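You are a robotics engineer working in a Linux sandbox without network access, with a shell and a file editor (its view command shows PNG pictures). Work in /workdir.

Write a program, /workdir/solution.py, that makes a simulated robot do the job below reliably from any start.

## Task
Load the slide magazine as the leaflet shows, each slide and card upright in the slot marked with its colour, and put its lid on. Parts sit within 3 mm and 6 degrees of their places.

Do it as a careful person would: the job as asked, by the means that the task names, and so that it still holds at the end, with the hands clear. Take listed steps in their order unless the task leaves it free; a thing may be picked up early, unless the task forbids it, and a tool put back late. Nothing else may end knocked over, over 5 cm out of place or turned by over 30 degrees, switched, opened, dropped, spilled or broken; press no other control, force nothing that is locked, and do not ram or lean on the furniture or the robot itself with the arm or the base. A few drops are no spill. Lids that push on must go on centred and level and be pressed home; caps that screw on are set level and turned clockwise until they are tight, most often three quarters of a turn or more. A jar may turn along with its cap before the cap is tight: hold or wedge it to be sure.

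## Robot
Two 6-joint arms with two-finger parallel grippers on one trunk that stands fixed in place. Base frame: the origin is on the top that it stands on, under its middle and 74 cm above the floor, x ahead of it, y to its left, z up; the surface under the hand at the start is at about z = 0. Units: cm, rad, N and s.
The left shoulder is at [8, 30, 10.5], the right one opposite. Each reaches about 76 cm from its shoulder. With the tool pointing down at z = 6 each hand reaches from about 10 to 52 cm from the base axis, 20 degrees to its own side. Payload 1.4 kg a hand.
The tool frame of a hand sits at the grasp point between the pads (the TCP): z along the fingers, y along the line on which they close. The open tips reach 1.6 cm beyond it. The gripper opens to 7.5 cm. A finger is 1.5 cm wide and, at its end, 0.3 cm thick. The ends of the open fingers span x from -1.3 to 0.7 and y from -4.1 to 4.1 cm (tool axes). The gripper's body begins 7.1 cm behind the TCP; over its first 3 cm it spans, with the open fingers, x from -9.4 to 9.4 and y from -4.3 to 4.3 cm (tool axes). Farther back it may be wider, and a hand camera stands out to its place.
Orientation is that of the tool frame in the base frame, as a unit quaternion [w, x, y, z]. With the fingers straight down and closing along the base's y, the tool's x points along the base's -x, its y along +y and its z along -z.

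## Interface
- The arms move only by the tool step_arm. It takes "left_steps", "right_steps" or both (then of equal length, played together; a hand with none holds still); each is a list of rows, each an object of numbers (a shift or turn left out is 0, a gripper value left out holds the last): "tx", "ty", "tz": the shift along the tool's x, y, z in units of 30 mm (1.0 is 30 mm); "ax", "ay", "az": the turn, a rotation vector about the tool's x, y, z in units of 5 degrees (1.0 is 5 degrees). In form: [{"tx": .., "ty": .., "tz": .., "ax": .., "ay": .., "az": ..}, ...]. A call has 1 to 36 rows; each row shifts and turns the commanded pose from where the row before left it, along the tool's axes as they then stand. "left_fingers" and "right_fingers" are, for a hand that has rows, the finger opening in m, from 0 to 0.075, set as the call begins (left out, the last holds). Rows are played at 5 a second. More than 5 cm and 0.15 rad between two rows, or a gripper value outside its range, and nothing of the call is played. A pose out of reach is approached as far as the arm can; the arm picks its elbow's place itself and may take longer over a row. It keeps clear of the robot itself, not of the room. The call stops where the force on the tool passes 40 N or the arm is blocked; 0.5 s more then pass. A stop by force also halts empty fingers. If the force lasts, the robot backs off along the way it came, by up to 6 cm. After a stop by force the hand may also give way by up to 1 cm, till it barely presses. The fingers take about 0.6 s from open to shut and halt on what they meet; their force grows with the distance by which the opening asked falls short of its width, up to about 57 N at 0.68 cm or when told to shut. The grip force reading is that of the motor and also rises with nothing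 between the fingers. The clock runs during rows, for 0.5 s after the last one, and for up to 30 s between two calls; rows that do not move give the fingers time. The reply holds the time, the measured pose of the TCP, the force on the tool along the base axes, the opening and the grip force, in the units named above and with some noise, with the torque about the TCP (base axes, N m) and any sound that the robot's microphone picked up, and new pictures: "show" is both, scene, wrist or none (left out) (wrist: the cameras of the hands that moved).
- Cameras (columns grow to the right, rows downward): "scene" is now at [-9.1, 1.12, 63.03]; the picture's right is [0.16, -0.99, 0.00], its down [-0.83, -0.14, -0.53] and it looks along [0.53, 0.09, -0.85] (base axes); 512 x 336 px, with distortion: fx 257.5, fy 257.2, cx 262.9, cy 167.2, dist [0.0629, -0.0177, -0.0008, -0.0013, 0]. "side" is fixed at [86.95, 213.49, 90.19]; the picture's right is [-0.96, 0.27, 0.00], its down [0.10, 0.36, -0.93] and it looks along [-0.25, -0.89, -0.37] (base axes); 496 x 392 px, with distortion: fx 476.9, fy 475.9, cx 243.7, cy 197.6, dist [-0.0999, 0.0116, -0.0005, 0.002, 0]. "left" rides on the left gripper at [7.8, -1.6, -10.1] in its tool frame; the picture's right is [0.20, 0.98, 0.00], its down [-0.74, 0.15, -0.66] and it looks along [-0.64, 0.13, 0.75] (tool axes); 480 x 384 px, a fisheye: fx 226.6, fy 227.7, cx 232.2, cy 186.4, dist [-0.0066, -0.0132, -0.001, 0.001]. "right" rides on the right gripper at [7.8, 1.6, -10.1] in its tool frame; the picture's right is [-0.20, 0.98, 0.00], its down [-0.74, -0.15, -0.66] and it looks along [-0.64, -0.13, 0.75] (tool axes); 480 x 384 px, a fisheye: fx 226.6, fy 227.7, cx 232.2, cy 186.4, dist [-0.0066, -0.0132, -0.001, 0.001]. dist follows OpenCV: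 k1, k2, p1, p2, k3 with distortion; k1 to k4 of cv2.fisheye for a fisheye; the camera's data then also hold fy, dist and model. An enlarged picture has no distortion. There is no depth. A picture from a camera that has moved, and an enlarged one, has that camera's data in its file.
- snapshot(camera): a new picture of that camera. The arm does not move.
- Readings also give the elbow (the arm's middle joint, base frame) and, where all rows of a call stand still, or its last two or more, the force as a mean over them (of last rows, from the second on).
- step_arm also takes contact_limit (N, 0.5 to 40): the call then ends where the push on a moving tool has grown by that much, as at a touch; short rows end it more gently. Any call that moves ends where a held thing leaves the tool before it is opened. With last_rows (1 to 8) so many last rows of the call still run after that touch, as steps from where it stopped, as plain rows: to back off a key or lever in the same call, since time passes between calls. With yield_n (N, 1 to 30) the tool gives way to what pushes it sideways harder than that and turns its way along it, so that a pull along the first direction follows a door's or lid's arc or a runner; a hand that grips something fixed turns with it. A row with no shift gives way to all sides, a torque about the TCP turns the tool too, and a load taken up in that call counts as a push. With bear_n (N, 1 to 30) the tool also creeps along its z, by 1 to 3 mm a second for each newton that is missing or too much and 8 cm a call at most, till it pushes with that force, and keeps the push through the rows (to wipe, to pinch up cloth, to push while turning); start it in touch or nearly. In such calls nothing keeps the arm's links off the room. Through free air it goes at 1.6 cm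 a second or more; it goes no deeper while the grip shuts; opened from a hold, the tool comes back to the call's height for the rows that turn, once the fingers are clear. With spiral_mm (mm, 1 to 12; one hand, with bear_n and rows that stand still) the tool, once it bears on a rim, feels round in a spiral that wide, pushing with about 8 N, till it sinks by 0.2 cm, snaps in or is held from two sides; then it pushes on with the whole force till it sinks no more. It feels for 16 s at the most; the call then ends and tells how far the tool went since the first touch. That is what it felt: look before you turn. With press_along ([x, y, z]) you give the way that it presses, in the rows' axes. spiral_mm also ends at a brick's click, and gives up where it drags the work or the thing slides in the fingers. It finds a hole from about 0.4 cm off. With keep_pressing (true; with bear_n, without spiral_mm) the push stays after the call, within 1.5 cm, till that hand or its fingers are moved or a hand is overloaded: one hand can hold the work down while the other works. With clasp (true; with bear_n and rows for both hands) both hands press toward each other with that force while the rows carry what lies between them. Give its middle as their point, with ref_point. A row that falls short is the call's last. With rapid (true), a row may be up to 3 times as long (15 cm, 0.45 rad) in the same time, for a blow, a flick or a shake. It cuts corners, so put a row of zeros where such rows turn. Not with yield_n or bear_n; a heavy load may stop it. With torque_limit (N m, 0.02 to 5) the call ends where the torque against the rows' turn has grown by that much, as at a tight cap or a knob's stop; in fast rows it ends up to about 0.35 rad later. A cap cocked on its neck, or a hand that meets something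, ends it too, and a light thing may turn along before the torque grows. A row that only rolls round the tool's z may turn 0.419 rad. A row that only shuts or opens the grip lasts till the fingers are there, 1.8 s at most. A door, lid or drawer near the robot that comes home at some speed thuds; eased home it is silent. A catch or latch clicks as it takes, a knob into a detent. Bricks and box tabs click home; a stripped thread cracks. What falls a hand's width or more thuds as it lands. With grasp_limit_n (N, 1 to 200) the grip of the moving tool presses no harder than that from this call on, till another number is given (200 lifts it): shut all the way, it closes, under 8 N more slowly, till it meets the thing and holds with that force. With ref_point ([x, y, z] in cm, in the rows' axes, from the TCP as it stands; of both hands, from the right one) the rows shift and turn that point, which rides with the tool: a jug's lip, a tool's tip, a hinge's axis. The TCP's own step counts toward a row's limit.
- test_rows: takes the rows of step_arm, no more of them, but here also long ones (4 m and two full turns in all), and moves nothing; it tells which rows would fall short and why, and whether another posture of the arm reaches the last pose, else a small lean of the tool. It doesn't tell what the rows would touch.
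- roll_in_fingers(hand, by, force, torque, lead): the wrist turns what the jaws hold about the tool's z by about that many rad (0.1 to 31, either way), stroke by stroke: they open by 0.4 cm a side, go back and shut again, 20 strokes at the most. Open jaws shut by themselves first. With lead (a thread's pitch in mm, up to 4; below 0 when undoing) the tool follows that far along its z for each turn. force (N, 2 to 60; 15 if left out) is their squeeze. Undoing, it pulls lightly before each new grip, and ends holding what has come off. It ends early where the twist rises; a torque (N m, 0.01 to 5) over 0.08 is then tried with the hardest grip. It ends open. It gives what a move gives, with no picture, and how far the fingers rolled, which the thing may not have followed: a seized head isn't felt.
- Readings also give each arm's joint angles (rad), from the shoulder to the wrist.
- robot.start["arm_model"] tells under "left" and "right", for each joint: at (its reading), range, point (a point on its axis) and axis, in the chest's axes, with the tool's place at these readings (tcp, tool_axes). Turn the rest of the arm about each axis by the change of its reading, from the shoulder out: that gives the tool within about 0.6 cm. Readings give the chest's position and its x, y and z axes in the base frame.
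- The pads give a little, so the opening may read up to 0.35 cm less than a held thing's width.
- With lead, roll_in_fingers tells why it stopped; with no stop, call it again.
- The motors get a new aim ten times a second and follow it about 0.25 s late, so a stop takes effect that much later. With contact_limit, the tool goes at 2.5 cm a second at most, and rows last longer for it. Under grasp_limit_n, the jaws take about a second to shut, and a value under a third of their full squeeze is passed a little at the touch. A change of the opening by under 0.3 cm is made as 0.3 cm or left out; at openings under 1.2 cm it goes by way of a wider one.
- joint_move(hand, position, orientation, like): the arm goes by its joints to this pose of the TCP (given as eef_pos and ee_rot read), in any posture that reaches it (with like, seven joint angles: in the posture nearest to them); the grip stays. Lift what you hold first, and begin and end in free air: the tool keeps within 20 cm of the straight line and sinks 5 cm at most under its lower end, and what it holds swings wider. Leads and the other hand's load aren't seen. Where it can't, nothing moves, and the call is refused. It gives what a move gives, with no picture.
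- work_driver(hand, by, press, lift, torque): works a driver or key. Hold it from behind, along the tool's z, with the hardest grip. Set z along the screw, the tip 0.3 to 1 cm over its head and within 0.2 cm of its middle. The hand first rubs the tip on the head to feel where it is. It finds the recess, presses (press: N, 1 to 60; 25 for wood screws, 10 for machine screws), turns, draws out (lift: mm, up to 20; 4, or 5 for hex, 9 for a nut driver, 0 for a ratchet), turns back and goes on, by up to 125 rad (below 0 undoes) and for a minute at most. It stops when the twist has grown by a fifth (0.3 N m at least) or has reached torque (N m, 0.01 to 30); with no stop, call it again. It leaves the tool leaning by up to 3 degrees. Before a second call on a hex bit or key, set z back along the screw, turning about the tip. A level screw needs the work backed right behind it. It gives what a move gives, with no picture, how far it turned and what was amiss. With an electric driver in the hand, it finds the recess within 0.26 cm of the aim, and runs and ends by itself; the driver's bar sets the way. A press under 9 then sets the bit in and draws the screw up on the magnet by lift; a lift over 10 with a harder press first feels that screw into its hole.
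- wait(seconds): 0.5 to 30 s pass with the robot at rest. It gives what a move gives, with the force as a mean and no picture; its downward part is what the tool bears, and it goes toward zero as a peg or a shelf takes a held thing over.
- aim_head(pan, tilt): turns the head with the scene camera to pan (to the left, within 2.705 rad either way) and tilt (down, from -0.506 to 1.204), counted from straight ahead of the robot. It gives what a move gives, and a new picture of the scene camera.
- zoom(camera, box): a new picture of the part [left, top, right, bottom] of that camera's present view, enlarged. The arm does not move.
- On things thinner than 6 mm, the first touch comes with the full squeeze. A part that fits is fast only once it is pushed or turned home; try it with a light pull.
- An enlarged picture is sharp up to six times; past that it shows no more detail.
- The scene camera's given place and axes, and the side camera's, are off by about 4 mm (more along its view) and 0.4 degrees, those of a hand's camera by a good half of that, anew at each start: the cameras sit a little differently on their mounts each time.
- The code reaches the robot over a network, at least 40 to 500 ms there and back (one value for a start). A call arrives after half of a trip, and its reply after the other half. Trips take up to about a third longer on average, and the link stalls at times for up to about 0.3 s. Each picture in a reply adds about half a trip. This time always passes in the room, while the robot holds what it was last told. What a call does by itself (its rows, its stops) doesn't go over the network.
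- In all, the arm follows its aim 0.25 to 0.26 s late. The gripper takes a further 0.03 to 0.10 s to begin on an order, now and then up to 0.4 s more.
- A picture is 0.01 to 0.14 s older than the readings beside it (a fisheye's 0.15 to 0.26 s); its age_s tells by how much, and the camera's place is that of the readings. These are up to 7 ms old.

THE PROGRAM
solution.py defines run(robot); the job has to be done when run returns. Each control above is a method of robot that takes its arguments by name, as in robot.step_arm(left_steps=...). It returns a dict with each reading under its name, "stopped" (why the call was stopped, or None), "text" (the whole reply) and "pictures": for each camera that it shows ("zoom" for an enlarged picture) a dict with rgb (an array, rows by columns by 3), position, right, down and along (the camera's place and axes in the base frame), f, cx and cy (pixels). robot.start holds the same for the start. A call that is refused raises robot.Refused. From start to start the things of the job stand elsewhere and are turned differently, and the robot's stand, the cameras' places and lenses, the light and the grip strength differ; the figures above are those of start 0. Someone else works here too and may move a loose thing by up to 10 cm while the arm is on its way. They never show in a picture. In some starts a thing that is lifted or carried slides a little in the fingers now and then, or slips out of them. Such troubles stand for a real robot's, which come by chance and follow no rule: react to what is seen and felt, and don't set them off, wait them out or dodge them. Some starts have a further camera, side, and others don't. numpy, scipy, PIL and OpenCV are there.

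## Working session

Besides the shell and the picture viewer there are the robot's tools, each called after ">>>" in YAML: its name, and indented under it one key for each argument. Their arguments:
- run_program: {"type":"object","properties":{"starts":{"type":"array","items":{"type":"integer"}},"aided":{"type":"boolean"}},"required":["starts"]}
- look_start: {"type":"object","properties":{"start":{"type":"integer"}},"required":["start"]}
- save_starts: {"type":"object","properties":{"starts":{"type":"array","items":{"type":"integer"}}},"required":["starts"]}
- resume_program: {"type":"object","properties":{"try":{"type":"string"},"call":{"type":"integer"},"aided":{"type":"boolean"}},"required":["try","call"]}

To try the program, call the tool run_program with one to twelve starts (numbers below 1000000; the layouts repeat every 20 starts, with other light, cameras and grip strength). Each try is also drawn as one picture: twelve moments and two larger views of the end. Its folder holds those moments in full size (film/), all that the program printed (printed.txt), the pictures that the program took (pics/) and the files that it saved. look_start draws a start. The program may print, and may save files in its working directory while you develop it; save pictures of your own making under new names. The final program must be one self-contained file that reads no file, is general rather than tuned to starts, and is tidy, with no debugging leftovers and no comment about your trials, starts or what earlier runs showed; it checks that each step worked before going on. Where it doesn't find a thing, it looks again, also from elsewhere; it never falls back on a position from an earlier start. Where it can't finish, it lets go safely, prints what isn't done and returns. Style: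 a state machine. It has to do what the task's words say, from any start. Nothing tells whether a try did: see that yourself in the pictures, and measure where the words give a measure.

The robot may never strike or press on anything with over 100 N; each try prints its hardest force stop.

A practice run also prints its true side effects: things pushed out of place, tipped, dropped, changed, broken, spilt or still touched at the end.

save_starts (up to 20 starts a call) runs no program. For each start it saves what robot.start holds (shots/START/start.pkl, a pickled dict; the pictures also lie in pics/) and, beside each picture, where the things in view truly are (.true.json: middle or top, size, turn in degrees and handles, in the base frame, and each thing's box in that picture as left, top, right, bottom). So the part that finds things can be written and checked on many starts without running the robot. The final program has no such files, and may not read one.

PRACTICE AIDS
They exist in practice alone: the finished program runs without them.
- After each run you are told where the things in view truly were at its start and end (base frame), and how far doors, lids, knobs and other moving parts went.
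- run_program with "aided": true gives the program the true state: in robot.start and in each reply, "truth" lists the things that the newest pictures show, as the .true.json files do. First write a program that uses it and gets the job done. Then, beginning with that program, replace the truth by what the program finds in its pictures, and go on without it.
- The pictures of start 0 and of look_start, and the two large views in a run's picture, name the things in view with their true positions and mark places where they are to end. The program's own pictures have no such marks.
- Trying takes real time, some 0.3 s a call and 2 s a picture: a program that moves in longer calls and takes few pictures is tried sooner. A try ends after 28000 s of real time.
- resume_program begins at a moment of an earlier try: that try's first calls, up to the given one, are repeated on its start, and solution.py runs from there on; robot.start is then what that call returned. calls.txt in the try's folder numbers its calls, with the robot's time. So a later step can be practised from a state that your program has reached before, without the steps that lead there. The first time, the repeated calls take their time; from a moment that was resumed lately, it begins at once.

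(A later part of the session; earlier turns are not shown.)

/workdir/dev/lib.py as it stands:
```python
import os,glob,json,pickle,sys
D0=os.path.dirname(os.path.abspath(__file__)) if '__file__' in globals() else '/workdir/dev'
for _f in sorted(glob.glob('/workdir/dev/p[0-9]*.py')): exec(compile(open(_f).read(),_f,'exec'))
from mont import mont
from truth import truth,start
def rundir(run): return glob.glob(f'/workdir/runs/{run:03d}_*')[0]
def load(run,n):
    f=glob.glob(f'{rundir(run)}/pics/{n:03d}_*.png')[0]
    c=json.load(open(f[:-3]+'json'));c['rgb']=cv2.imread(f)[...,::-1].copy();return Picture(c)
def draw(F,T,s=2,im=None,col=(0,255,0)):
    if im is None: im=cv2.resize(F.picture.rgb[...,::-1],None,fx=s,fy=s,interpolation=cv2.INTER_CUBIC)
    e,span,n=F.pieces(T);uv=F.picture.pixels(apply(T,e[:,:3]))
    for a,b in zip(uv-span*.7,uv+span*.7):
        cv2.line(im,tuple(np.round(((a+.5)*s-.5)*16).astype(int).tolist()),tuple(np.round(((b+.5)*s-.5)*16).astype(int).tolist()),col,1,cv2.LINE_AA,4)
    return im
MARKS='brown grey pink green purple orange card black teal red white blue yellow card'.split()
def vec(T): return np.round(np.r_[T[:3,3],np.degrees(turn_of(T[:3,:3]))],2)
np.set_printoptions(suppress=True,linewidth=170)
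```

```bash
cd /workdir/dev; cat p5_belief.py p6_arm.py
```

```text
# ---------------------------------------------------------------- what is known

class Belief:
    """One Kalman filter for the errors of the arms, the cameras and the things' poses."""

    def __init__(self):
        self.mean, self.cov, self.rows = np.zeros(0), np.zeros((0, 0)), {}

    def __getitem__(self, key):
        return self.mean[self.rows[key]]

    def renew(self, key, spread, keep=0.0):
        """Forgets all but a share of what is known under this key."""
        if key not in self.rows:
            self.rows[key] = np.arange(len(spread)) + len(self.mean)
            self.mean, self.cov = np.pad(self.mean, (0, len(spread))), np.pad(self.cov, (0, len(spread)))
        rows = self.rows[key]
        self.mean[rows] *= keep
        self.cov[rows] *= keep
        self.cov[:, rows] *= keep
        self.loosen(key, (1 - keep ** 2) * spread)

    def loosen(self, key, spread):
        self.cov[np.ix_(self.rows[key], self.rows[key])] += spread

    def expect(self, keys, predict):
        """A predicted pose, how it turns on each error, and its spread."""
        T, H = predict(), np.zeros((6, len(self.mean)))
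        for row in np.concatenate([self.rows[key] for key in keys]):
            self.mean[row] += 1e-4
            H[:, row] = untwist(inv(T) @ predict()) / 1e-4
            self.mean[row] -= 1e-4
        return T, H, H @ self.cov @ H.T + spread_of(0.025, 0.2)

    def learn(self, expected, match):
        T, H, spread = expected
        gain = self.cov @ H.T @ np.linalg.inv(spread)
        self.mean += gain @ untwist(inv(T) @ match.T)
        self.cov -= gain @ (spread - match.spread) @ gain.T


class Thing:
    """A thing on the table or in a hand; its pose is kept in the frame of its holder."""

    def __init__(self, belief, name, shape, T, spread, holder=None):
        self.belief, self.name, self.shape = belief, name, shape
        self.put(T, spread, holder)

    def put(self, T, spread, holder=None):
        self.base, self.holder = T, holder
        self.belief.renew(self, spread)

    @property
    def local(self):
        return self.base @ twist(self.belief[self])

    @property
    def T(self):
        return self.holder.T @ self.local if self.holder else self.local

    @property
    def keys(self):
        return [self] + (self.holder.keys if self.holder else [])

    def boxes(self):
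        T = self.T
        return [box.at(T) for box in self.shape.boxes]

# ---------------------------------------------------------------- an arm

PARKED = np.array([0.0, -0.45, 1.35, 0.9, np.pi / 2, 0.0])
FRICTION_LAG = np.array([[-6, -16, -19, -13, -11, -9], [6, 14, 12, 11, 13, 10]]) / 1000
STICK_SLIP = np.array([2.0, 3.0, 3.5, 2.5, 2.5, 2.5]) / 1000
SHOULDER = np.eye(6)[1]
ROW_UNITS = np.r_[[3.0] * 3, [np.radians(5)] * 3]
ARM_ERRORS = np.diag(np.r_[[0.025, 0.025, 0.025, 0.04, 0.03, 0.03], [0.3] * 3, [0.008] * 3, [3e-4, 3e-4, 1e-3],
                           [0.001, 0.001]] ** 2)
WOBBLE = np.diag(np.array([0.0015, 0.0012, 0.0012, 0.002, 0.002, 0.002]) ** 2)


class Arm:
    """Moves one arm along joint paths, making up for its friction and for the errors of its readings."""

    def __init__(self, robot, hand, belief):
        self.robot, self.hand, self.belief = robot, hand, belief
        self.chain, self.wide = Chain(robot.start, hand), Picture(robot.start["pictures"][hand])
        self.keys = [(hand, "errors"), (hand, "wobble"), (hand, "fingers")]
        for key, spread in zip(self.keys, (ARM_ERRORS, WOBBLE, spread_of(0.25, 0.3))):
            belief.renew(key, spread)
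        self.lag, self.way, self.held = FRICTION_LAG.copy(), np.zeros(6), None
        self.take(robot.start)
        self.aim, self.in_step, self.tuned, self.parked = self.read, False, False, PARKED

    def find_fingers(self):
        """Learns from a picture at rest how the camera sits on the hand."""
        self.take(self.robot.wait(seconds=1))
        self.wide = Picture(self.robot.snapshot(camera=self.hand)["pictures"][self.hand])
        self.chain.camera = inv(self.chain.forward(self.read)) @ self.wide.T
        expected = self.belief.expect(self.keys, lambda: inv(self.lens))
        match = Fitter(self.wide, fingers_shape(self.opening), expected[0]).find(expected[2])
        if match.score > 0.5:
            self.belief.learn(expected, match)

    def take(self, reply):
        self.reply, self.opening = reply, reply[self.hand + "_opening"]
        q = np.array(reply[self.hand + "_joint angles"])[JOINTS]
        off = reply[self.hand + "_eef_pos"] - self.chain.forward(q)[:3, 3]
        self.read = q + np.linalg.pinv(self.chain.jacobian(q)[:3], 0.05) @ off

    def offsets(self, q):
        """True less read joint angles: fixed errors, sag under the arm's weight, and play in the gears."""
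        errors = self.belief[self.keys[0]]
        *joints, (tcp, _) = self.chain.frames(q)
        out = np.zeros(np.shape(q)) + errors[:6] + self.belief[self.keys[1]]
        for j, (p, _) in enumerate(joints):
            out[..., j + 1] += errors[12 + j] * (np.linalg.norm((tcp - p)[..., :2], axis=-1) - (30, 30, 8)[j])
        out[..., [0, 4]] += (errors[15:] - [0.0025, 0.0014]) * self.way[[0, 4]]
        return out

    @property
    def mount(self):
        """The true tool frame, in the one that the chain gives."""
        return self.chain.camera @ twist(self.belief[self.keys[0]][6:12]) @ inv(self.lens)

    @property
    def lens(self):
        """The camera in the true tool frame."""
        return twist(self.belief[self.keys[2]]) @ self.chain.camera

    @property
    def q(self):
        return self.read + self.offsets(self.read)

    @property
    def T(self):
        return self.chain.forward(self.q) @ self.mount

    @property
    def eye(self):
        return self.T @ self.lens

    def solve(self, T):
        """True joint angles for these poses of the tool, and their room to the limits."""
        q, room = self.chain.inverse(T @ inv(self.mount))
        return q, np.where(room > -0.3, self.room(q), room)

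    def room(self, q):
        return self.chain.room(q - self.offsets(q))

    def line(self, *poses, step=0.5):
        """The joint path along straight lines from where the tool is through these poses."""
        out = [self.T]
        for T in poses:
            A, (cm, rad) = out[-1], apart(out[-1], T)
            out += [between(A, T, s) for s in np.linspace(0, 1, 2 + int(max(cm, 25 * rad) / step))[1:]]
        return self.solve(np.array(out))[0]

    def sync(self):
        """Sets the commanded pose, which a stop leaves unknown, to where the arm is."""
        self.aim = np.clip(self.read, self.chain.limits[:, 0] + 0.03, self.chain.limits[:, 1] - 0.03)
        T = self.chain.forward(self.aim)
        quaternion = np.roll(Rotation.from_matrix(T[:3, :3]).as_quat(), 1)
        self.take(self.robot.joint_move(hand=self.hand, position=T[:3, 3].tolist(), orientation=quaternion.tolist()))
        self.in_step = True

    def rows(self, path, speed):
        """Commanded joint angles, row by row, along a path of true ones."""
        path = np.where(np.ptp(path, axis=0) > 1e-6, path - self.offsets(path), self.read)
        poses = self.chain.forward(path)
        steps = np.array([apart(A, B) for A, B in zip(poses, poses[1:])]) * [1, 27]
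        along = np.r_[0, np.cumsum(np.maximum(steps.max(1), 25 * np.abs(np.diff(path, axis=0)).max(1)) + 1e-9)]
        count = int(np.ceil(along[-1] / speed))
        if count > 2:
            paces = np.minimum(1, (np.minimum(np.arange(count + 2), np.arange(count + 2)[::-1]) + 1) / 2.6)
        else:
            paces = np.ones(count)
        at = np.cumsum(paces) / paces.sum() * along[-1]
        wanted = np.stack([np.interp(at, along, path[:, j]) for j in range(6)], 1)
        lag, last, aims = self.aim - self.read, self.read, []
        lag = np.where(np.abs(wanted - last).max(0) < 0.001, np.clip(lag, *0.5 * self.lag), lag)
        for q in wanted:
            change = np.where(np.abs(q - last) < 0.001, 0, q - last)
            lag = np.where(change > 0, np.maximum(lag, self.lag[1]), lag)
            lag = np.where(change < 0, np.minimum(lag, self.lag[0]), lag)
            lag = np.where(np.abs(q - self.read) > 0.012, np.clip(lag, *self.lag), lag)
            self.way, last = np.clip(self.way + change / 0.003, -1, 1), last + change
            aims.append(last + lag)
        return aims + aims[-1:] * 2

    def play(self, wanted, **options):
        """Sends rows; tells whether all were played."""
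        aims = [self.aim]
        for aim in np.clip(wanted, self.chain.limits[:, 0] + 0.005, self.chain.limits[:, 1] - 0.005):
            cm, rad = apart(self.chain.forward(aims[-1]), self.chain.forward(aim))
            aims += list(np.linspace(aims[-1], aim, 2 + int(max(cm / 4.7, rad / 0.14)))[1:])
        aims = aims[1:]
        for first in range(0, len(aims), 36):
            poses = self.chain.forward(np.array([self.aim, *aims[first:first + 36]]))
            rows = [dict(zip(("tx", "ty", "tz", "ax", "ay", "az"), (untwist(inv(A) @ B) / ROW_UNITS).tolist()))
                    for A, B in zip(poses, poses[1:])]
            self.take(self.robot.step_arm(**{self.hand + "_steps": rows}, **options))
            self.aim = aims[first:first + 36][-1]
            if self.reply["stopped"]:
                self.aim, self.in_step = self.read, False
                return False
        return True

    def follow(self, path, speed=3.0, opening=None, **options):
        """Follows a path of true joint angles at speed cm a row; tells whether it got to the end."""
        before = self.read
        if opening is not None:
            options[self.hand + "_fingers"] = opening / 100
        done = self.play(self.rows(path, speed), **options)
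        moved = self.read - before
        self.belief.renew(self.keys[1], WOBBLE, keep=0.97 * np.exp(-np.abs(moved).max() / 0.4))
        if done and self.in_step:
            for side, sign in enumerate((-1, 1)):
                surprise = np.clip(self.aim - self.read - self.lag[side], -0.004, 0.004)
                self.lag[side] += 0.3 * surprise * (sign * moved > 0.02) * (self.way == sign)
        return done

    def go(self, *poses, speed=1.0, **options):
        return self.follow(self.line(*poses), speed, **options)

    def nudge(self, T, point, speed=0.5, **options):
        """Moves toward the pose T with as few joints as will do, for each one that breaks loose adds an error."""
        q = self.q
        J = self.chain.jacobian(q)
        J[:3] += np.cross(J[3:].T, apply(self.T, point) - self.chain.forward(q)[:3, 3]).T
        J /= np.array([0.08, 0.08, 0.2, 0.02, 0.02, 0.025])[:, None]
        want, choices = J @ (self.solve(T)[0] - q), []
        for used in grid(*[[0, 1]] * 6)[1:]:
            change = np.linalg.lstsq(J * used, want, rcond=None)[0]
            cost = ((J @ change - want) ** 2).sum() + ((J * used * STICK_SLIP) ** 2).sum()
            choices.append((cost + 9 * (self.chain.room(self.read + change) < 0.02), change))
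        return self.follow(np.linspace(q, q + min(choices, key=lambda o: o[0])[1], 4), speed, **options)

    def lever(self, q, point):
        """How far a point of the tool is from the shoulder, seen from above."""
        return np.hypot(*(apply(self.chain.forward(q) @ self.mount, point) - self.chain.frames(q)[0][0])[:2])

    def dip(self, point, down):
        """Lowers a point of the tool by the shoulder alone: friction holds the other joints, so it keeps its course."""
        return self.follow(np.linspace(self.q, self.q + SHOULDER * down / self.lever(self.q, point), 4), 0.3)

    def miss(self, T, point):
        """How far the tool is from the pose T, in cm at a point of it; height and tilt count for less."""
        away = turn_of(self.T[:3, :3] @ T[:3, :3].T)
        return np.linalg.norm(np.r_[(apply(self.T, point) - apply(T, point)) * [1, 1, 0.35], 2.5 * away])

    def settle(self, T, point, within, tries=5):
        for _ in range(tries):
            if self.miss(T, point) < within or not self.nudge(T, point):
                break
        return self.miss(T, point) < 2 * within

    def grip(self, opening, rows=3, **options):
        return self.play([self.aim] * rows, **{self.hand + "_fingers": opening / 100}, **options)

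    def picture(self, points=None):
        """A picture of the hand's camera: enlarged to show these points, or else the whole view."""
        if points is None:
            picture = Picture(self.robot.snapshot(camera=self.hand)["pictures"][self.hand])
        else:
            box = self.wide.frame(apply(inv(self.eye), points))
            picture = Picture(self.robot.zoom(camera=self.hand, box=box)["pictures"]["zoom"])
        read = self.chain.inverse(picture.T @ inv(self.chain.camera))[0]
        if np.abs(read - self.read).max() < 0.05:
            self.read = read
        return picture

    def boxes(self):
        """What of the hand may hide things from its camera."""
        T, gap = self.T, self.opening / 2
        boxes = [Box.spanning((x, side * gap, z), (0.75, side * (gap + thick), -7)) for side in (-1, 1)
                 for x, thick, z in ((-0.6, 0.3, 1.5), (-1.4, 0.5, 0.3), (-2.6, 0.8, -1.3), (-4.5, 1.5, -3.2))]
        return [box.at(T) for box in boxes + [Box.spanning((-9.4, -4.3, -11), (1.4, 4.3, -6.6))]]

    def balls(self, q, opening=None):
        """Centres and radii of the balls that fill the arm and what it holds."""
        hand = self.chain.hand_balls(self.opening if opening is None else opening)
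        if self.held:
            filling = self.held.shape.filling()
            hand = np.vstack([hand, np.c_[apply(self.held.local, filling[:, :3]), filling[:, 3]]])
        return self.chain.balls(q, np.c_[apply(self.mount, hand[:, :3]), hand[:, 3]])


class Head:
    """The scene camera."""

    keys = ["head"]

    def __init__(self, robot, belief):
        self.robot, self.belief = robot, belief
        self.wide, self.angles = Picture(robot.start["pictures"]["scene"]), robot.start["head pan, tilt"]
        belief.renew("head", spread_of([0.4, 0.4, 0.7], 0.4))

    @property
    def eye(self):
        return self.wide.T @ twist(self.belief["head"])

    def aim(self, pan, tilt):
        self.angles = float(np.clip(pan, -2.6, 2.6)), float(np.clip(tilt, 0, 1.2))
        self.wide = Picture(self.robot.aim_head(pan=self.angles[0], tilt=self.angles[1])["pictures"]["scene"])
        self.belief.loosen("head", spread_of(0.02, 0.05))

    def picture(self, points=None):
        """The whole view, or one enlarged to show these points; the head turns to them if it has to."""
        if points is None:
            self.wide = Picture(self.robot.snapshot(camera="scene")["pictures"]["scene"])
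            return self.wide
        if not self.wide.inside(self.wide.project(points), 8).all():
            x, y, z = points.mean(0) - self.eye[:3, 3]
            self.aim(np.arctan2(y, x), np.arctan2(-z, np.hypot(x, y)))
        box = self.wide.frame(apply(inv(self.eye), points))
        return Picture(self.robot.zoom(camera="scene", box=box)["pictures"]["zoom"])
```

```bash
cd /workdir/dev; cat p7_cell.py p8_plan.py
```

```text
# ---------------------------------------------------------------- the work place

STANDING = spread_of([1.2, 1.2, 0.01], [0.03, 0.03, 6])
JOSTLED = spread_of([0.08, 0.08, 0], [0, 0, 0.4])
IN_GROOVE = carried(spread_of([0.25, 0.03, 0.02], [1.5, 0.3, 0.4]), shift(0, 0, 2))
CRUISE = 7.8
POST = [Box.spanning((-5.2, -5.2, 0), (5.2, 5.2, 5.5)), Box(pose(turn([0, -0.2, 0]), (-6, 0, 32)), (2.6, 2.6, 33))]


class Trouble(Exception):
    """A step didn't work."""


class Cell:
    """The robot and the things round it: looking at them, and moving between them."""

    def __init__(self, robot):
        self.robot, self.belief, self.things, self.leaflet = robot, Belief(), [], None
        self.head = Head(robot, self.belief)
        self.arms = [Arm(robot, hand, self.belief) for hand in ("left", "right")]

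    def add(self, name, shape, T, spread, holder=None):
        self.things.append(Thing(self.belief, name, shape, T, spread, holder))
        return self.things[-1]

    def other(self, arm):
        return self.arms[1 - self.arms.index(arm)]

    def hiding(self, viewer, shown):
        """The boxes, in the camera's frame, that may hide the things to be shown."""
        boxes = [box for thing in self.things if thing not in shown and thing.name != "lid" for box in thing.boxes()]
        back = inv(viewer.eye)
        return [box.at(back).grown(-0.02) for box in boxes + (viewer.boxes() if viewer in self.arms else [])]

    def match(self, viewer, picture, thing, doubt=0.0):
        """Fits a thing to a picture, within what is known of it and a further spread; a rack counts with its slides."""
        T, H, spread = self.belief.expect(viewer.keys + thing.keys, lambda: inv(viewer.eye) @ thing.T)
        slides = [other for other in self.things if other.holder is thing and thing.name == "rack"]
        shape = loaded(thing.shape, [(slide.name, slide.local) for slide in slides]) if slides else thing.shape
        fitter = Fitter(picture, shape, T, self.hiding(viewer, [thing] + slides))
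        return fitter.find(spread + doubt), (T, H, spread + doubt)

    def see(self, viewer, picture, thing, least, doubt=None):
        """Learns from a picture where a thing is, which may have moved within doubt; tells whether it was there."""
        match, expected = self.match(viewer, picture, thing)
        if doubt is not None and match.score < least + 0.3:
            moved, wider = self.match(viewer, picture, thing, doubt)
            if moved.score > max(least, match.score + 0.08):
                self.belief.loosen(thing, doubt)
                match, expected = moved, wider
        if match.score > least:
            self.belief.learn(expected, match)
        return match.score > least

    def obstacles(self, arm, things):
        boxes = POST + [Box(shift(*other.chain.foot), (4.2, 4.2, 7)) for other in self.arms]
        boxes += [box for thing in things if thing.holder is not arm for box in thing.boxes()]
        if self.leaflet:
            wall = Box.spanning((-90, 22, 0), (90, 60, 120)).at(self.leaflet.T)
            boxes += [box.grown(0.8) for box in self.leaflet.boxes()] + [wall]
        return boxes

    def clearance(self, arm, q, things=(), floor=0.0, opening=None, alone=False):
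        """The least gap (cm) round the arm at these joint angles; the upper arm's foot is left out."""
        centres, radii = arm.balls(q, opening)
        own, own_radii = centres[..., :5, :], radii[:5]
        centres, radii = centres[..., 2:, :], radii[2:]
        gaps = centres[..., 2] - floor
        low, high = centres.reshape(-1, 3).min(0) - 9, centres.reshape(-1, 3).max(0) + 9
        for box in self.obstacles(arm, things):
            corners = box.corners()
            if (corners.max(0) > low).all() and (corners.min(0) < high).all():
                gaps = np.minimum(gaps, box.distance(centres))
        other = self.other(arm)
        for centre, radius in zip(*[part[:18] for part in other.balls(other.parked if alone else other.q)]):
            gaps = np.minimum(gaps, np.linalg.norm(centres - centre, axis=-1) - radius - 3)
        inner = np.linalg.norm(centres[..., 11:, None, :] - own[..., None, :, :], axis=-1) - own_radii - 1
        gaps[..., 11:] = np.minimum(gaps[..., 11:], inner.min(-1))
        return (gaps - radii).min(-1)

    def route(self, arm, goal, opening):
        """A short joint path to the goal that keeps above all that stands on the table."""
        start, random = arm.q, np.random.default_rng(0)
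        checks = [(dict(floor=CRUISE, opening=opening), 3), (dict(things=self.things, opening=opening), 6)]
        ends = [self.clearance(arm, np.array([start, goal]), **check) for check, _ in checks]
        ways = [[start, goal]]
        for scale in np.linspace(0.05, 1, 260):
            shares = np.sort(random.uniform(0.1, 0.9, 1 + (scale > 0.3)))[:, None]
            aside = (random.normal(size=6) * [0.2, 0.4, 0.5, 0.6, 0.4, 0.1] - [0, 0.6, 0, 0.2, 0, 0]) * scale
            ways.append([start, *(start + shares * (goal - start) + aside), goal])
        for way in sorted(ways, key=lambda w: np.linalg.norm(np.diff(w, axis=0), axis=1).sum()):
            path = np.vstack([np.linspace(a, b, 2 + int(np.abs(b - a).max() / 0.05))[:-1] for a, b in zip(way, way[1:])]
                             + [goal])
            away = np.abs(path[:, None] - [start, goal]).max(-1)
            room = np.minimum(0.05, (arm.room(path[[0, -1]]) - 0.01 + 0.2 * away).min(1))
            if (arm.room(path) > room).all() and all(
                    (self.clearance(arm, path, **check) > np.minimum(1.2, (end - 0.3 + rise * away).min(1))).all()
                    for (check, rise), end in zip(checks, ends)):
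                return path
        raise Trouble(f"the {arm.hand} arm finds no free way")

    def travel(self, arm, goal, opening=None):
        if not arm.in_step:
            arm.sync()
        if not arm.follow(self.route(arm, goal, opening), opening=opening):
            raise Trouble(f"the {arm.hand} arm was stopped on its way")

    def park(self, arm):
        if np.abs(arm.parked - arm.q).max() > 0.2:
            self.travel(arm, arm.parked)

    def seek(self, shape, viewer, picture, eye, least=(0.45, 0.4), margin=2.5, yaw=6, avoid=()):
        """Looks over a whole picture for a thing, and at each likely place closely."""
        spread, leads = spread_of([1.5, 1.5, 0.4], [0.4, 0.4, yaw]), []
        for T in sweep(picture, eye, shape, 6, margin):
            if all(box.distance(T[:3, 3] + UP) > 1 for box in avoid):
                match = Fitter(picture, shape, inv(eye) @ T).find(spread, keep=1, tries=1000)
                leads.append((match.score + match.colour, levelled(eye @ match.T)))
        for _, T in sorted(leads, key=lambda lead: -lead[0])[:3]:
            close = viewer.picture(apply(T, shape.corners() * 1.15))
            ways = [Fitter(close, shape, inv(viewer.eye) @ T @ F).find(spread) for F in (np.eye(4), HALF_TURN)]
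            best = max(ways, key=lambda m: m.score + m.colour)
            if best.score > least[0] and best.colour > least[1]:
                return levelled(viewer.eye @ best.T), close
        return None, None

# ---------------------------------------------------------------- parts, grips and plans

PADS = shift(0, 0, 1)
TILTS = np.radians(np.arange(-45, 76, 5))


class Grip:
    """A way to hold a part: the fingertips reach down to the level low, tilted about the line that they close on."""

    def __init__(self, yaw, tilt, along, low, width, opening, force, cost):
        R = turn([0, tilt, 0]) @ np.diag([1.0, -1, -1])
        self.T = flat(0, 0, yaw) @ pose(R, (along, 0, low + 0.65 * abs(np.sin(tilt))) - R @ (0.08, 0, TIP))
        self.width, self.opening, self.force, self.cost = width, opening, force, cost + (tilt - 0.2) ** 2

    def spread(self, cm, degrees):
        """The spread of a held part's pose that goes with this spread between the pads."""
        return carried(spread_of(cm, degrees), inv(self.T @ PADS))


def family(yaw, *rest):
    """Grips that differ in their tilt, and in the side that the camera is on."""
    return [Grip(yaw + side, tilt, *rest) for side in (0, np.pi) for tilt in TILTS]


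class Part(Thing):
    """A thing that goes to its seat on the magazine. Heights are those of its foot above the seat."""

    done, tries = False, 0

    def rise(self, T):
        """How far it has to be lifted from the pose T to pass over everything."""
        return CRUISE + 0.4 - apply(T, self.shape.corners())[:, 2].min()


class Slide(Part):
    foot, mouth, free, aside = np.array([0, 0, -SLIDE[2]]), 1.9, 0.9, -0.6
    seated = carried(spread_of([0.06, 0.03, 0.03], [1.2, 0.5, 0.5]), shift(0, 0, 1.6))

    def families(self):
        faces = family(0, 0, 1.4, 0.3, 2.4, 30, 0) + family(0, 1.5, 1.4, 0.3, 2.4, 30, 0.4)
        return [faces, family(np.pi / 2, 0, 1.3, 5.0, 7.0, 3 if self.name == "card" else 15, 6 if self.name == "card" else 3)]


class Lid(Part):
    foot, mouth, free, aside, seat = np.zeros(3), 1.15, 0.5, 0.0, LID_SEAT
    seated = spread_of([0.04, 0.04, 0.3], [1.5, 2, 0.4])

    def families(self):
        return [family(np.pi / 2, 0, 5.85, 1.16, 4.0, 50, 0), family(0, 0, 5.85, 4.8, 7.5, 50, 0.6)]


class Plan:
    """An arm takes a part by a grip to a seat, which is given in the frame of a base, or else on the table."""

    def __init__(self, arm, part, grip, base, seat, cost):
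        self.arm, self.part, self.grip, self.base, self.seat, self.cost = arm, part, grip, base, seat, cost

    def taking(self, height=0.0):
        return shift(0, 0, height) @ self.part.T @ self.grip.T

    def placing(self, height=0.0, aside=0.0):
        held = inv(self.part.local) if self.part.holder is self.arm else self.grip.T
        return (self.base.T if self.base else np.eye(4)) @ shift(0, aside, height) @ self.seat @ held

    def foot(self):
        """The held part's foot, in the tool frame."""
        return apply(self.part.local, self.part.foot)

    def height(self):
        return apply(self.arm.T, self.foot())[2] - apply(self.placing(), self.foot())[2]


class Planner:
    """Picks the arm and the grip for a part."""

    def __init__(self, cell, part):
        self.cell, self.part, self.others = cell, part, [thing for thing in cell.things if thing is not part]

    def effort(self, arm, T, grips, heights, opening):
        """How hard it is for the arm to hold the part at these heights over the pose T, with each of the grips."""
        held = np.array([grip.T for grip in grips])
        q, room = arm.solve(np.array([shift(0, 0, height) @ T @ held for height in heights]))
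        gap, reached = np.full(room.shape, -1.0), room > 0
        if reached.any():
            gap[reached] = self.cell.clearance(arm, q[reached], self.others, opening=opening, alone=True)
        cost = np.where((room < 0.06) | (gap < 0), np.inf, 0.05 / np.maximum(room, 0.01) + 0.3 / np.maximum(gap + 0.2, 0.01))
        return cost[:-1].max(0) + np.minimum(0.3 * cost[-1], 1.5)

    def taking(self, arm, T, grips):
        return self.effort(arm, T, grips, (0, 3.0, self.part.rise(T)), grips[0].opening) + [grip.cost for grip in grips]

    def direct(self, T):
        """The best plan that takes the part from the pose T to its seat."""
        part, magazine, plans = self.part, self.cell.magazine, []
        for arm in self.cell.arms:
            far = max(0, np.linalg.norm(magazine.T[:3, 3] - arm.chain.foot) - 40) / 10
            for grips in part.families():
                taking = self.taking(arm, T, grips)
                for seat in (part.seat, part.seat @ HALF_TURN):
                    goal = magazine.T @ seat
                    over = part.rise(goal)
                    heights = (part.free + 0.5, part.mouth + 1.7 if part.aside else over, over)
                    costs = taking + self.effort(arm, goal, grips, heights, grips[0].width) + far + 0.5 * (not arm.tuned)
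                    plans.append(Plan(arm, part, grips[costs.argmin()], magazine, seat, costs.min()))
        return min(plans, key=lambda plan: plan.cost)
```

```bash
cd /workdir/dev; cat p9_job.py devlog.py mock.py b.sh
```

```text
# ---------------------------------------------------------------- the job

HOVER, MOUTH, RELEASE = 2.6, 1.9, 0.9
IN_SLOT = carried(spread_of([0.06, 0.03, 0.03], [1.2, 0.5, 0.5]), shift(0, 0, 1.6))
ASKEW = spread_of([0.4, 0.3, 0.6], [4, 10, 4])


class Job(Cell):
    """Each state does one step, checks it, and returns the next state."""

    def __init__(self, robot):
        super().__init__(robot)
        self.magazine, self.lid, self.racks, self.slides, self.plan, self.tuned = None, None, [], [], None, []

    def run(self):
        state = self.survey
        while state:
            state = state()

    def survey(self):
        for arm in self.arms:
            arm.find_fingers()
            self.park(arm)
        wide, eye, taken = self.head.picture(), self.head.eye, []

        def find(name, shape, **options):
            T, close = self.seek(shape, self.head, wide, eye, avoid=[thing.boxes()[0] for thing in taken], **options)
            if T is None:
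                raise Trouble(f"the {name} isn't in sight")
            taken.append(Thing(self.belief, name, shape, T, STANDING))
            return taken[-1], close

        self.leaflet = find("leaflet", leaflet_shape(), margin=0)[0]
        self.magazine = find("magazine", magazine_shape())[0]
        misfits, seats = [], []
        for _ in range(2):
            rack, close = find("rack", loaded(rack_shape(), [("slide", seat) for seat in SEATS]))
            T = inv(self.head.eye) @ rack.T
            for seat in SEATS:
                hiding = [box.at(T).grown(-0.03) for box in rack.shape.boxes]
                misfits.append(colour_misfits(close, T @ seat, hiding))
                seats.append((rack, seat))
            rack.shape = rack_shape()
            self.racks.append(rack)
        self.lid = find("lid", lid_shape(), yaw=25)[0]
        self.things = taken[1:]
        costs = np.array(misfits)[:, [list(PALETTE).index(name) for name in ORDER]]
        for name, i in zip(ORDER, linear_sum_assignment(costs.T)[1]):
            self.slides.append(self.add(name, slide_shape(name), seats[i][1], IN_GROOVE, seats[i][0]))
        return self.choose

    def effort(self, arm, poses, heights, things, opening):
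        """How hard it is for the arm to be at each of these poses, and to rise from it by these heights."""
        q, room = arm.solve(np.array([shift(0, 0, height) @ poses for height in heights]))
        gap = np.full(room.shape, -1.0)
        gap[room > 0] = self.clearance(arm, q[room > 0], things, opening=opening, alone=True) if (room > 0).any() else 0
        cost = 0.05 / np.maximum(room, 0.01) + 0.3 / np.maximum(gap + 0.2, 0.01)
        bad = (room < 0.07) | (gap < 0.2)
        return np.where(bad[:-1].any(0), np.inf, cost[:-1].max(0)) + 2 * bad[-1]

    def plans(self, part, grips, base, seat):
        """The ways to take a part to a seat, with their costs."""
        others = [thing for thing in self.things if thing is not part]
        held, found = np.array([grip.T for grip in grips]), []
        for arm in self.arms:
            taking = self.effort(arm, part.T @ held, (0, 3.3, self.rise(part.T)), others, grips[0].opening)
            for flip in (np.eye(4), HALF_TURN):
                T = base.T @ seat @ flip
                costs = taking + self.effort(arm, T @ held, (RELEASE + 0.6, HOVER + 1, self.rise(T)), others, grips[0].width)
                costs += [grip.cost for grip in grips]
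                found.append((costs.min() + 0.5 * (arm not in self.tuned), Plan(arm, part, grips[costs.argmin()], base, seat @ flip)))
        return found

    @staticmethod
    def rise(T):
        return CRUISE + 0.5 + SLIDE[2] - T[2, 3]

    def choose(self):
        todo = [k for k, slide in enumerate(self.slides) if slide.holder is not self.magazine]
        if not todo:
            return None
        cost, self.plan = min(self.plans(self.slides[todo[0]], FACE_GRIPS, self.magazine, slot(todo[0])), key=lambda p: p[0])
        if cost == np.inf:
            raise Trouble("out of reach")
        self.park(self.other(self.plan.arm))
        return self.approach if self.plan.arm in self.tuned else self.tune

    def highest(self, arm, T, least, most):
        """The pose T raised by most, or by as much as the arm can reach."""
        heights = np.arange(most, least, -0.5)
        room = arm.solve(np.array([shift(0, 0, height) @ T for height in heights]))[1]
        return shift(0, 0, heights[room > 0.07].max(initial=least)) @ T

    def see_magazine(self, arm):
        self.belief.loosen(self.magazine, JOSTLED)
        picture = arm.picture(apply(self.magazine.T, grid([-5.2, 5.2], [-7, 7], [DECK])))
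        return self.see(arm, picture, self.magazine, 0.45, STANDING)

    def see_held(self):
        plan = self.plan
        picture = plan.arm.picture(apply(plan.part.T, plan.part.shape.boxes[0].grown(0.9).corners()))
        return self.see(plan.arm, picture, plan.part, 0.4, plan.grip.spread([0.4, 0, 0.4], [0, 8, 0]))

    def tune(self):
        """Learns the errors of an arm's readings from views of the magazine."""
        arm = self.plan.arm
        for height, aside in ((7.5, -3), (6, 2)):
            self.travel(arm, arm.solve(self.highest(arm, self.plan.placing(0, aside), 4, height))[0], self.plan.grip.opening)
            if not self.see_magazine(arm):
                raise Trouble("the magazine isn't in sight")
        self.tuned.append(arm)
        return self.choose

    def approach(self):
        plan, arm, part = self.plan, self.plan.arm, self.plan.part
        self.travel(arm, arm.solve(plan.taking(3.3))[0], plan.grip.opening)
        self.belief.loosen(part.holder, JOSTLED)
        picture = arm.picture(apply(part.T, grid([-7, 7], [-6, 6], [-2.5, 2.5])))
        if not self.see(arm, picture, part.holder, 0.35, STANDING):
            raise Trouble("the rack isn't in sight")
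        self.see(arm, picture, part, 0.3)
        return self.grasp

    def grasp(self):
        plan, arm, part = self.plan, self.plan.arm, self.plan.part
        arm.go(plan.taking(1.6), plan.taking())
        picture = arm.picture(apply(part.T, grid([-4, 4], [-3, 3], [-2.5, 2.5])))
        self.see(arm, picture, part.holder, 0.35)
        self.see(arm, picture, part, 0.3)
        arm.settle(plan.taking(), (0, 0, TIP), 0.15, 3)
        arm.grip(0, 6, grasp_limit_n=30)
        if abs(arm.opening - plan.grip.width + 0.1) > 0.17:
            raise Trouble("the grasp missed")
        off = untwist(inv(arm.T @ shift(0, 0, 1)) @ plan.taking() @ shift(0, 0, 1)) * [1, 0, 1, 0, 1, 0]
        local = shift(0, 0, 1) @ twist(off) @ shift(0, 0, -1) @ inv(plan.grip.T)
        part.put(local, plan.grip.spread([0.1, 0.01, 0.08], [0.3, 0.8, 0.3]), arm)
        arm.held = part
        arm.go(shift(0, 0, 2) @ arm.T, self.highest(arm, arm.T, 2.5, self.rise(part.T)), speed=1.5)
        self.see_held()
        return self.carry

    def carry(self):
        plan, arm = self.plan, self.plan.arm
        self.travel(arm, arm.solve(self.highest(arm, plan.placing(0, -0.6), HOVER + 1, self.rise(plan.seat)))[0])
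        self.see_held()
        if not self.see_magazine(arm):
            raise Trouble("the magazine isn't in sight")
        return self.align

    def hover(self):
        """The tool's pose from which a dip takes the part's foot through the mouth of its seat."""
        arm = self.plan.arm
        q = arm.solve(self.plan.placing(MOUTH))[0]
        return arm.chain.forward(q - SHOULDER * max(0.018, 0.5 / arm.lever(q, self.foot()))) @ arm.mount

    def foot(self):
        return apply(self.plan.part.local, (0, 0, -SLIDE[2]))

    def height(self):
        """How far the held part's foot is above its seat."""
        plan = self.plan
        return apply(plan.arm.T, self.foot())[2] - apply(plan.placing(), self.foot())[2]

    def align(self):
        plan, arm = self.plan, self.plan.arm
        arm.go(plan.placing(HOVER + 1, -0.6), self.hover())
        self.see_held()
        self.see_magazine(arm)
        arm.settle(self.hover(), self.foot(), 0.1)
        return self.insert

    def insert(self):
        plan, arm = self.plan, self.plan.arm
        lever = arm.lever(arm.q, self.foot())
        for _ in range(5):
            height = self.height()
            if height < RELEASE + 0.25:
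                break
            if height > MOUTH or lever > 28:
                arm.dip(self.foot(), height - max(RELEASE, min(MOUTH - 0.01 * lever, height - 0.02 * lever)))
            else:
                arm.nudge(plan.placing(max(RELEASE, height - 0.5)), self.foot(), 0.15)
            if arm.aim[1] - arm.read[1] > 0.033:
                break
        self.see_held()
        self.see_magazine(arm)
        return self.release

    def release(self):
        plan, arm, part = self.plan, self.plan.arm, self.plan.part
        arm.grip(0.9)
        arm.held = None
        part.put(plan.seat, IN_SLOT, self.magazine)
        arm.go(shift(0, 0, 2.5) @ arm.T)
        self.see_magazine(arm)
        self.see(arm, arm.picture(apply(part.T, part.shape.boxes[0].grown(0.9).corners())), part, 0.3, ASKEW)
        return self.choose


def run(robot):
    Job(robot).run()


# ---- dev logging
import pickle as _pickle, os as _os, traceback as _tb, io as _io
np.set_printoptions(suppress=True,linewidth=170)
_D=dict(n=0,clock=0,truth=None,fits=[],k=0)
def _log(*a):
    with open('log.txt','a') as f: print(f"[{_D['n']} {_D['clock']:.0f}s]",*a,file=f)
def _vec(T): return np.round(np.r_[T[:3,3],np.degrees(turn_of(T[:3,:3]))],2)
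def _mr(v): return np.round(np.array(v)*1000).astype(int)
class _Rec:
    def __init__(s,robot): s._r=robot;s.start=robot.start;s.Refused=robot.Refused
    def __getattr__(s,name):
        f=getattr(s._r,name)
        def call(**kw):
            try: r=f(**kw)
            except s.Refused as e: _log('REFUSED',name,e);raise
            _D['n']+=1;_D['clock']=r.get('clock',_D['clock'])
            if r.get('truth'): _D['truth']=r['truth']
            if r.get('stopped'): _log('STOPPED',name,r['stopped'])
            t=[l for l in (r.get('text') or '').split('\n') if 'sound' in l or 'heard' in l]
            if t: _log('SOUND',t)
            _D['last']=r
            return r
        return call
class _P(_pickle.Pickler):
    def persistent_id(s,o):
        if isinstance(o,_Rec): return 'robot'
        if isinstance(o,type) and globals().get(o.__name__) is o and o.__module__==Job.__module__: return o.__name__
class _U(_pickle.Unpickler):
    def persistent_load(s,k): return _D['robot'] if k=='robot' else globals()[k]
def _dump(o,f):
    def red(x): return (_new,(type(x),),x.__dict__)
    with open(f,'wb') as h: _P(h).dump(o)
_match=Cell.match
def _m(self,viewer,picture,thing,doubt=0.0,**kw):
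    t=time.process_time();m,ex=_match(self,viewer,picture,thing,doubt,**kw);_D['k']+=1
    w='W' if np.ndim(doubt) else ' '
    _log(f"  #{_D['k']} {w} {thing.name:8s} s={m.score:.2f} c={m.colour:.2f} n={m.count:.0f} d={_vec(inv(ex[0])@m.T)} sd={np.round(np.sqrt(np.diag(ex[2]))[:3],2)} {time.process_time()-t:.1f}s")
    _os.makedirs('fits',exist_ok=True);kids=[o for o in self.things if o.holder is thing and thing.name=='rack']
    np.savez(f"fits/{_D['k']:04d}",n=_D['n'],name=thing.name,T=ex[0],S=ex[2],fit=m.T,score=m.score,eye=viewer.eye,held=thing.holder is viewer,
        kids=[o.name for o in kids],kidT=[o.local for o in kids],hide=np.array([np.r_[b.T.ravel(),b.half] for b in self.hiding(viewer,[thing]+kids)]))
    return m,ex
Cell.match=_m
_nudge=Arm.nudge
def _n(self,T,point,*a,**kw):
    e=lambda:np.round(np.r_[apply(self.T,point)-apply(T,point),np.degrees(turn_of(self.T[:3,:3]@T[:3,:3].T))],2)
    b,q,l=e(),self.read,self.aim-self.read;r=_nudge(self,T,point,*a,**kw)
    _log('    nudge',b,'->',e(),_mr(self.read-q),'lag',_mr(l),_mr(self.aim-self.read),self.reply.get(self.hand+'_ft_force'));return r
Arm.nudge=_n
_pic=Arm.picture
def _p(self,*a):
    T=self.T;r=_pic(self,*a);d=self.T[:3,3]-T[:3,3]
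    if np.abs(d).max()>.04: _log('    creep',np.round(d,2))
    return r
Arm.picture=_p
_dip=Arm.dip
def _d(self,point,down):
    j=_D['job'];p=j.plan;e=lambda:np.round(np.r_[apply(inv(p.base.T@p.seat),apply(self.T,point))+[0,0,2.5],_vec(inv(p.base.T@p.seat)@p.part.T)[3:]],2)
    b,q,l=e(),self.read,self.aim-self.read;r=_dip(self,point,down)
    _log(f'    dip {down:.2f}',b,'->',e(),_mr(self.read-q),'lag',_mr(l),_mr(self.aim-self.read),_mr(self.lag[:,1]),self.reply.get(self.hand+'_ft_force'));return r
Arm.dip=_d
def _state(name):
    f=getattr(Job,name)
    def g(self,*a,**kw):
        p=self.plan;info=''
        if p:
            info=f'{p.arm.hand} {p.part.name} op={p.arm.opening}'
            if name=='approach': info+=f' grip={_vec(p.grip.T)} cost={p.grip.cost:.2f} q={np.round(p.arm.solve(p.taking())[0],2)}'
            if p.part.holder is p.arm or p.part.holder is p.base: info+=f' off={_vec(inv((p.base.T if p.base else np.eye(4))@p.seat)@p.part.T)}'
        _log(name.upper(),info)
        if name=='choose' and _D.get('save',True):
            for o in [self.head.wide]+[a.wide for a in self.arms]: o.blurs={}
            for a_ in self.arms: a_.reply={k:v for k,v in a_.reply.items() if k!='pictures'}
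            _os.makedirs('cp',exist_ok=True);_dump(self,f"cp/{_D['n']}.pkl")
        if name in _HOOKS: 
            r=_HOOKS[name](self)
            if r is not None: return r or None
        return f(self,*a,**kw)
    setattr(Job,name,g)
_HOOKS={};_RESUME=None
for _s in STATES if 'STATES' in globals() else 'survey choose tune approach grasp carry align insert release recover relocate inspect search cover press finish seat_lid give_up'.split():
    if hasattr(Job,_s): _state(_s)
def run(robot):
    r=_D['robot']=_Rec(robot);t=time.process_time()
    try:
        if _RESUME:
            job=_U(open(_RESUME,'rb')).load();_D['n']=int(_RESUME.split('/')[-1][:-4]);Job.survey=lambda self:self.choose
        else: job=Job(r)
        _D['job']=job;job.run()
    except Exception: _log(_tb.format_exc());print(_tb.format_exc()[-600:])
    _log('END cpu',time.process_time()-t)
import sys,os
from lib import *
import reach
from mock0 import Mock
def prepare(n,G):
    """perfect perception"""
    racks,sl,mag,lid=reach.layout(n)
    def see(self,viewer,picture,thing,least,doubt=None): return True
    G['Cell'].see=see
    G['Arm'].find_fingers=lambda s:None
    step=Mock.step_arm
if __name__=='__main__':
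    n=int(sys.argv[1]);G={'__name__':'sol'};exec(compile(open('../solution.py').read(),'solution.py','exec'),G);prepare(n,G)
    os.makedirs('/tmp/mock',exist_ok=True);os.chdir('/tmp/mock');open('log.txt','w')
    class M(Mock):
        def step_arm(s,**k):
            for h in s.C:
                if h+'_fingers' in k: s.o[h]=k[h+'_fingers']*100 or G['_D']['job'].plan.grip.width-.07
            return super().step_arm(**k)
    G['run'](M(n))
#!/bin/bash
cd /workdir/dev; cat p[0-9]*.py devlog.py "$@" > ../solution.py
```

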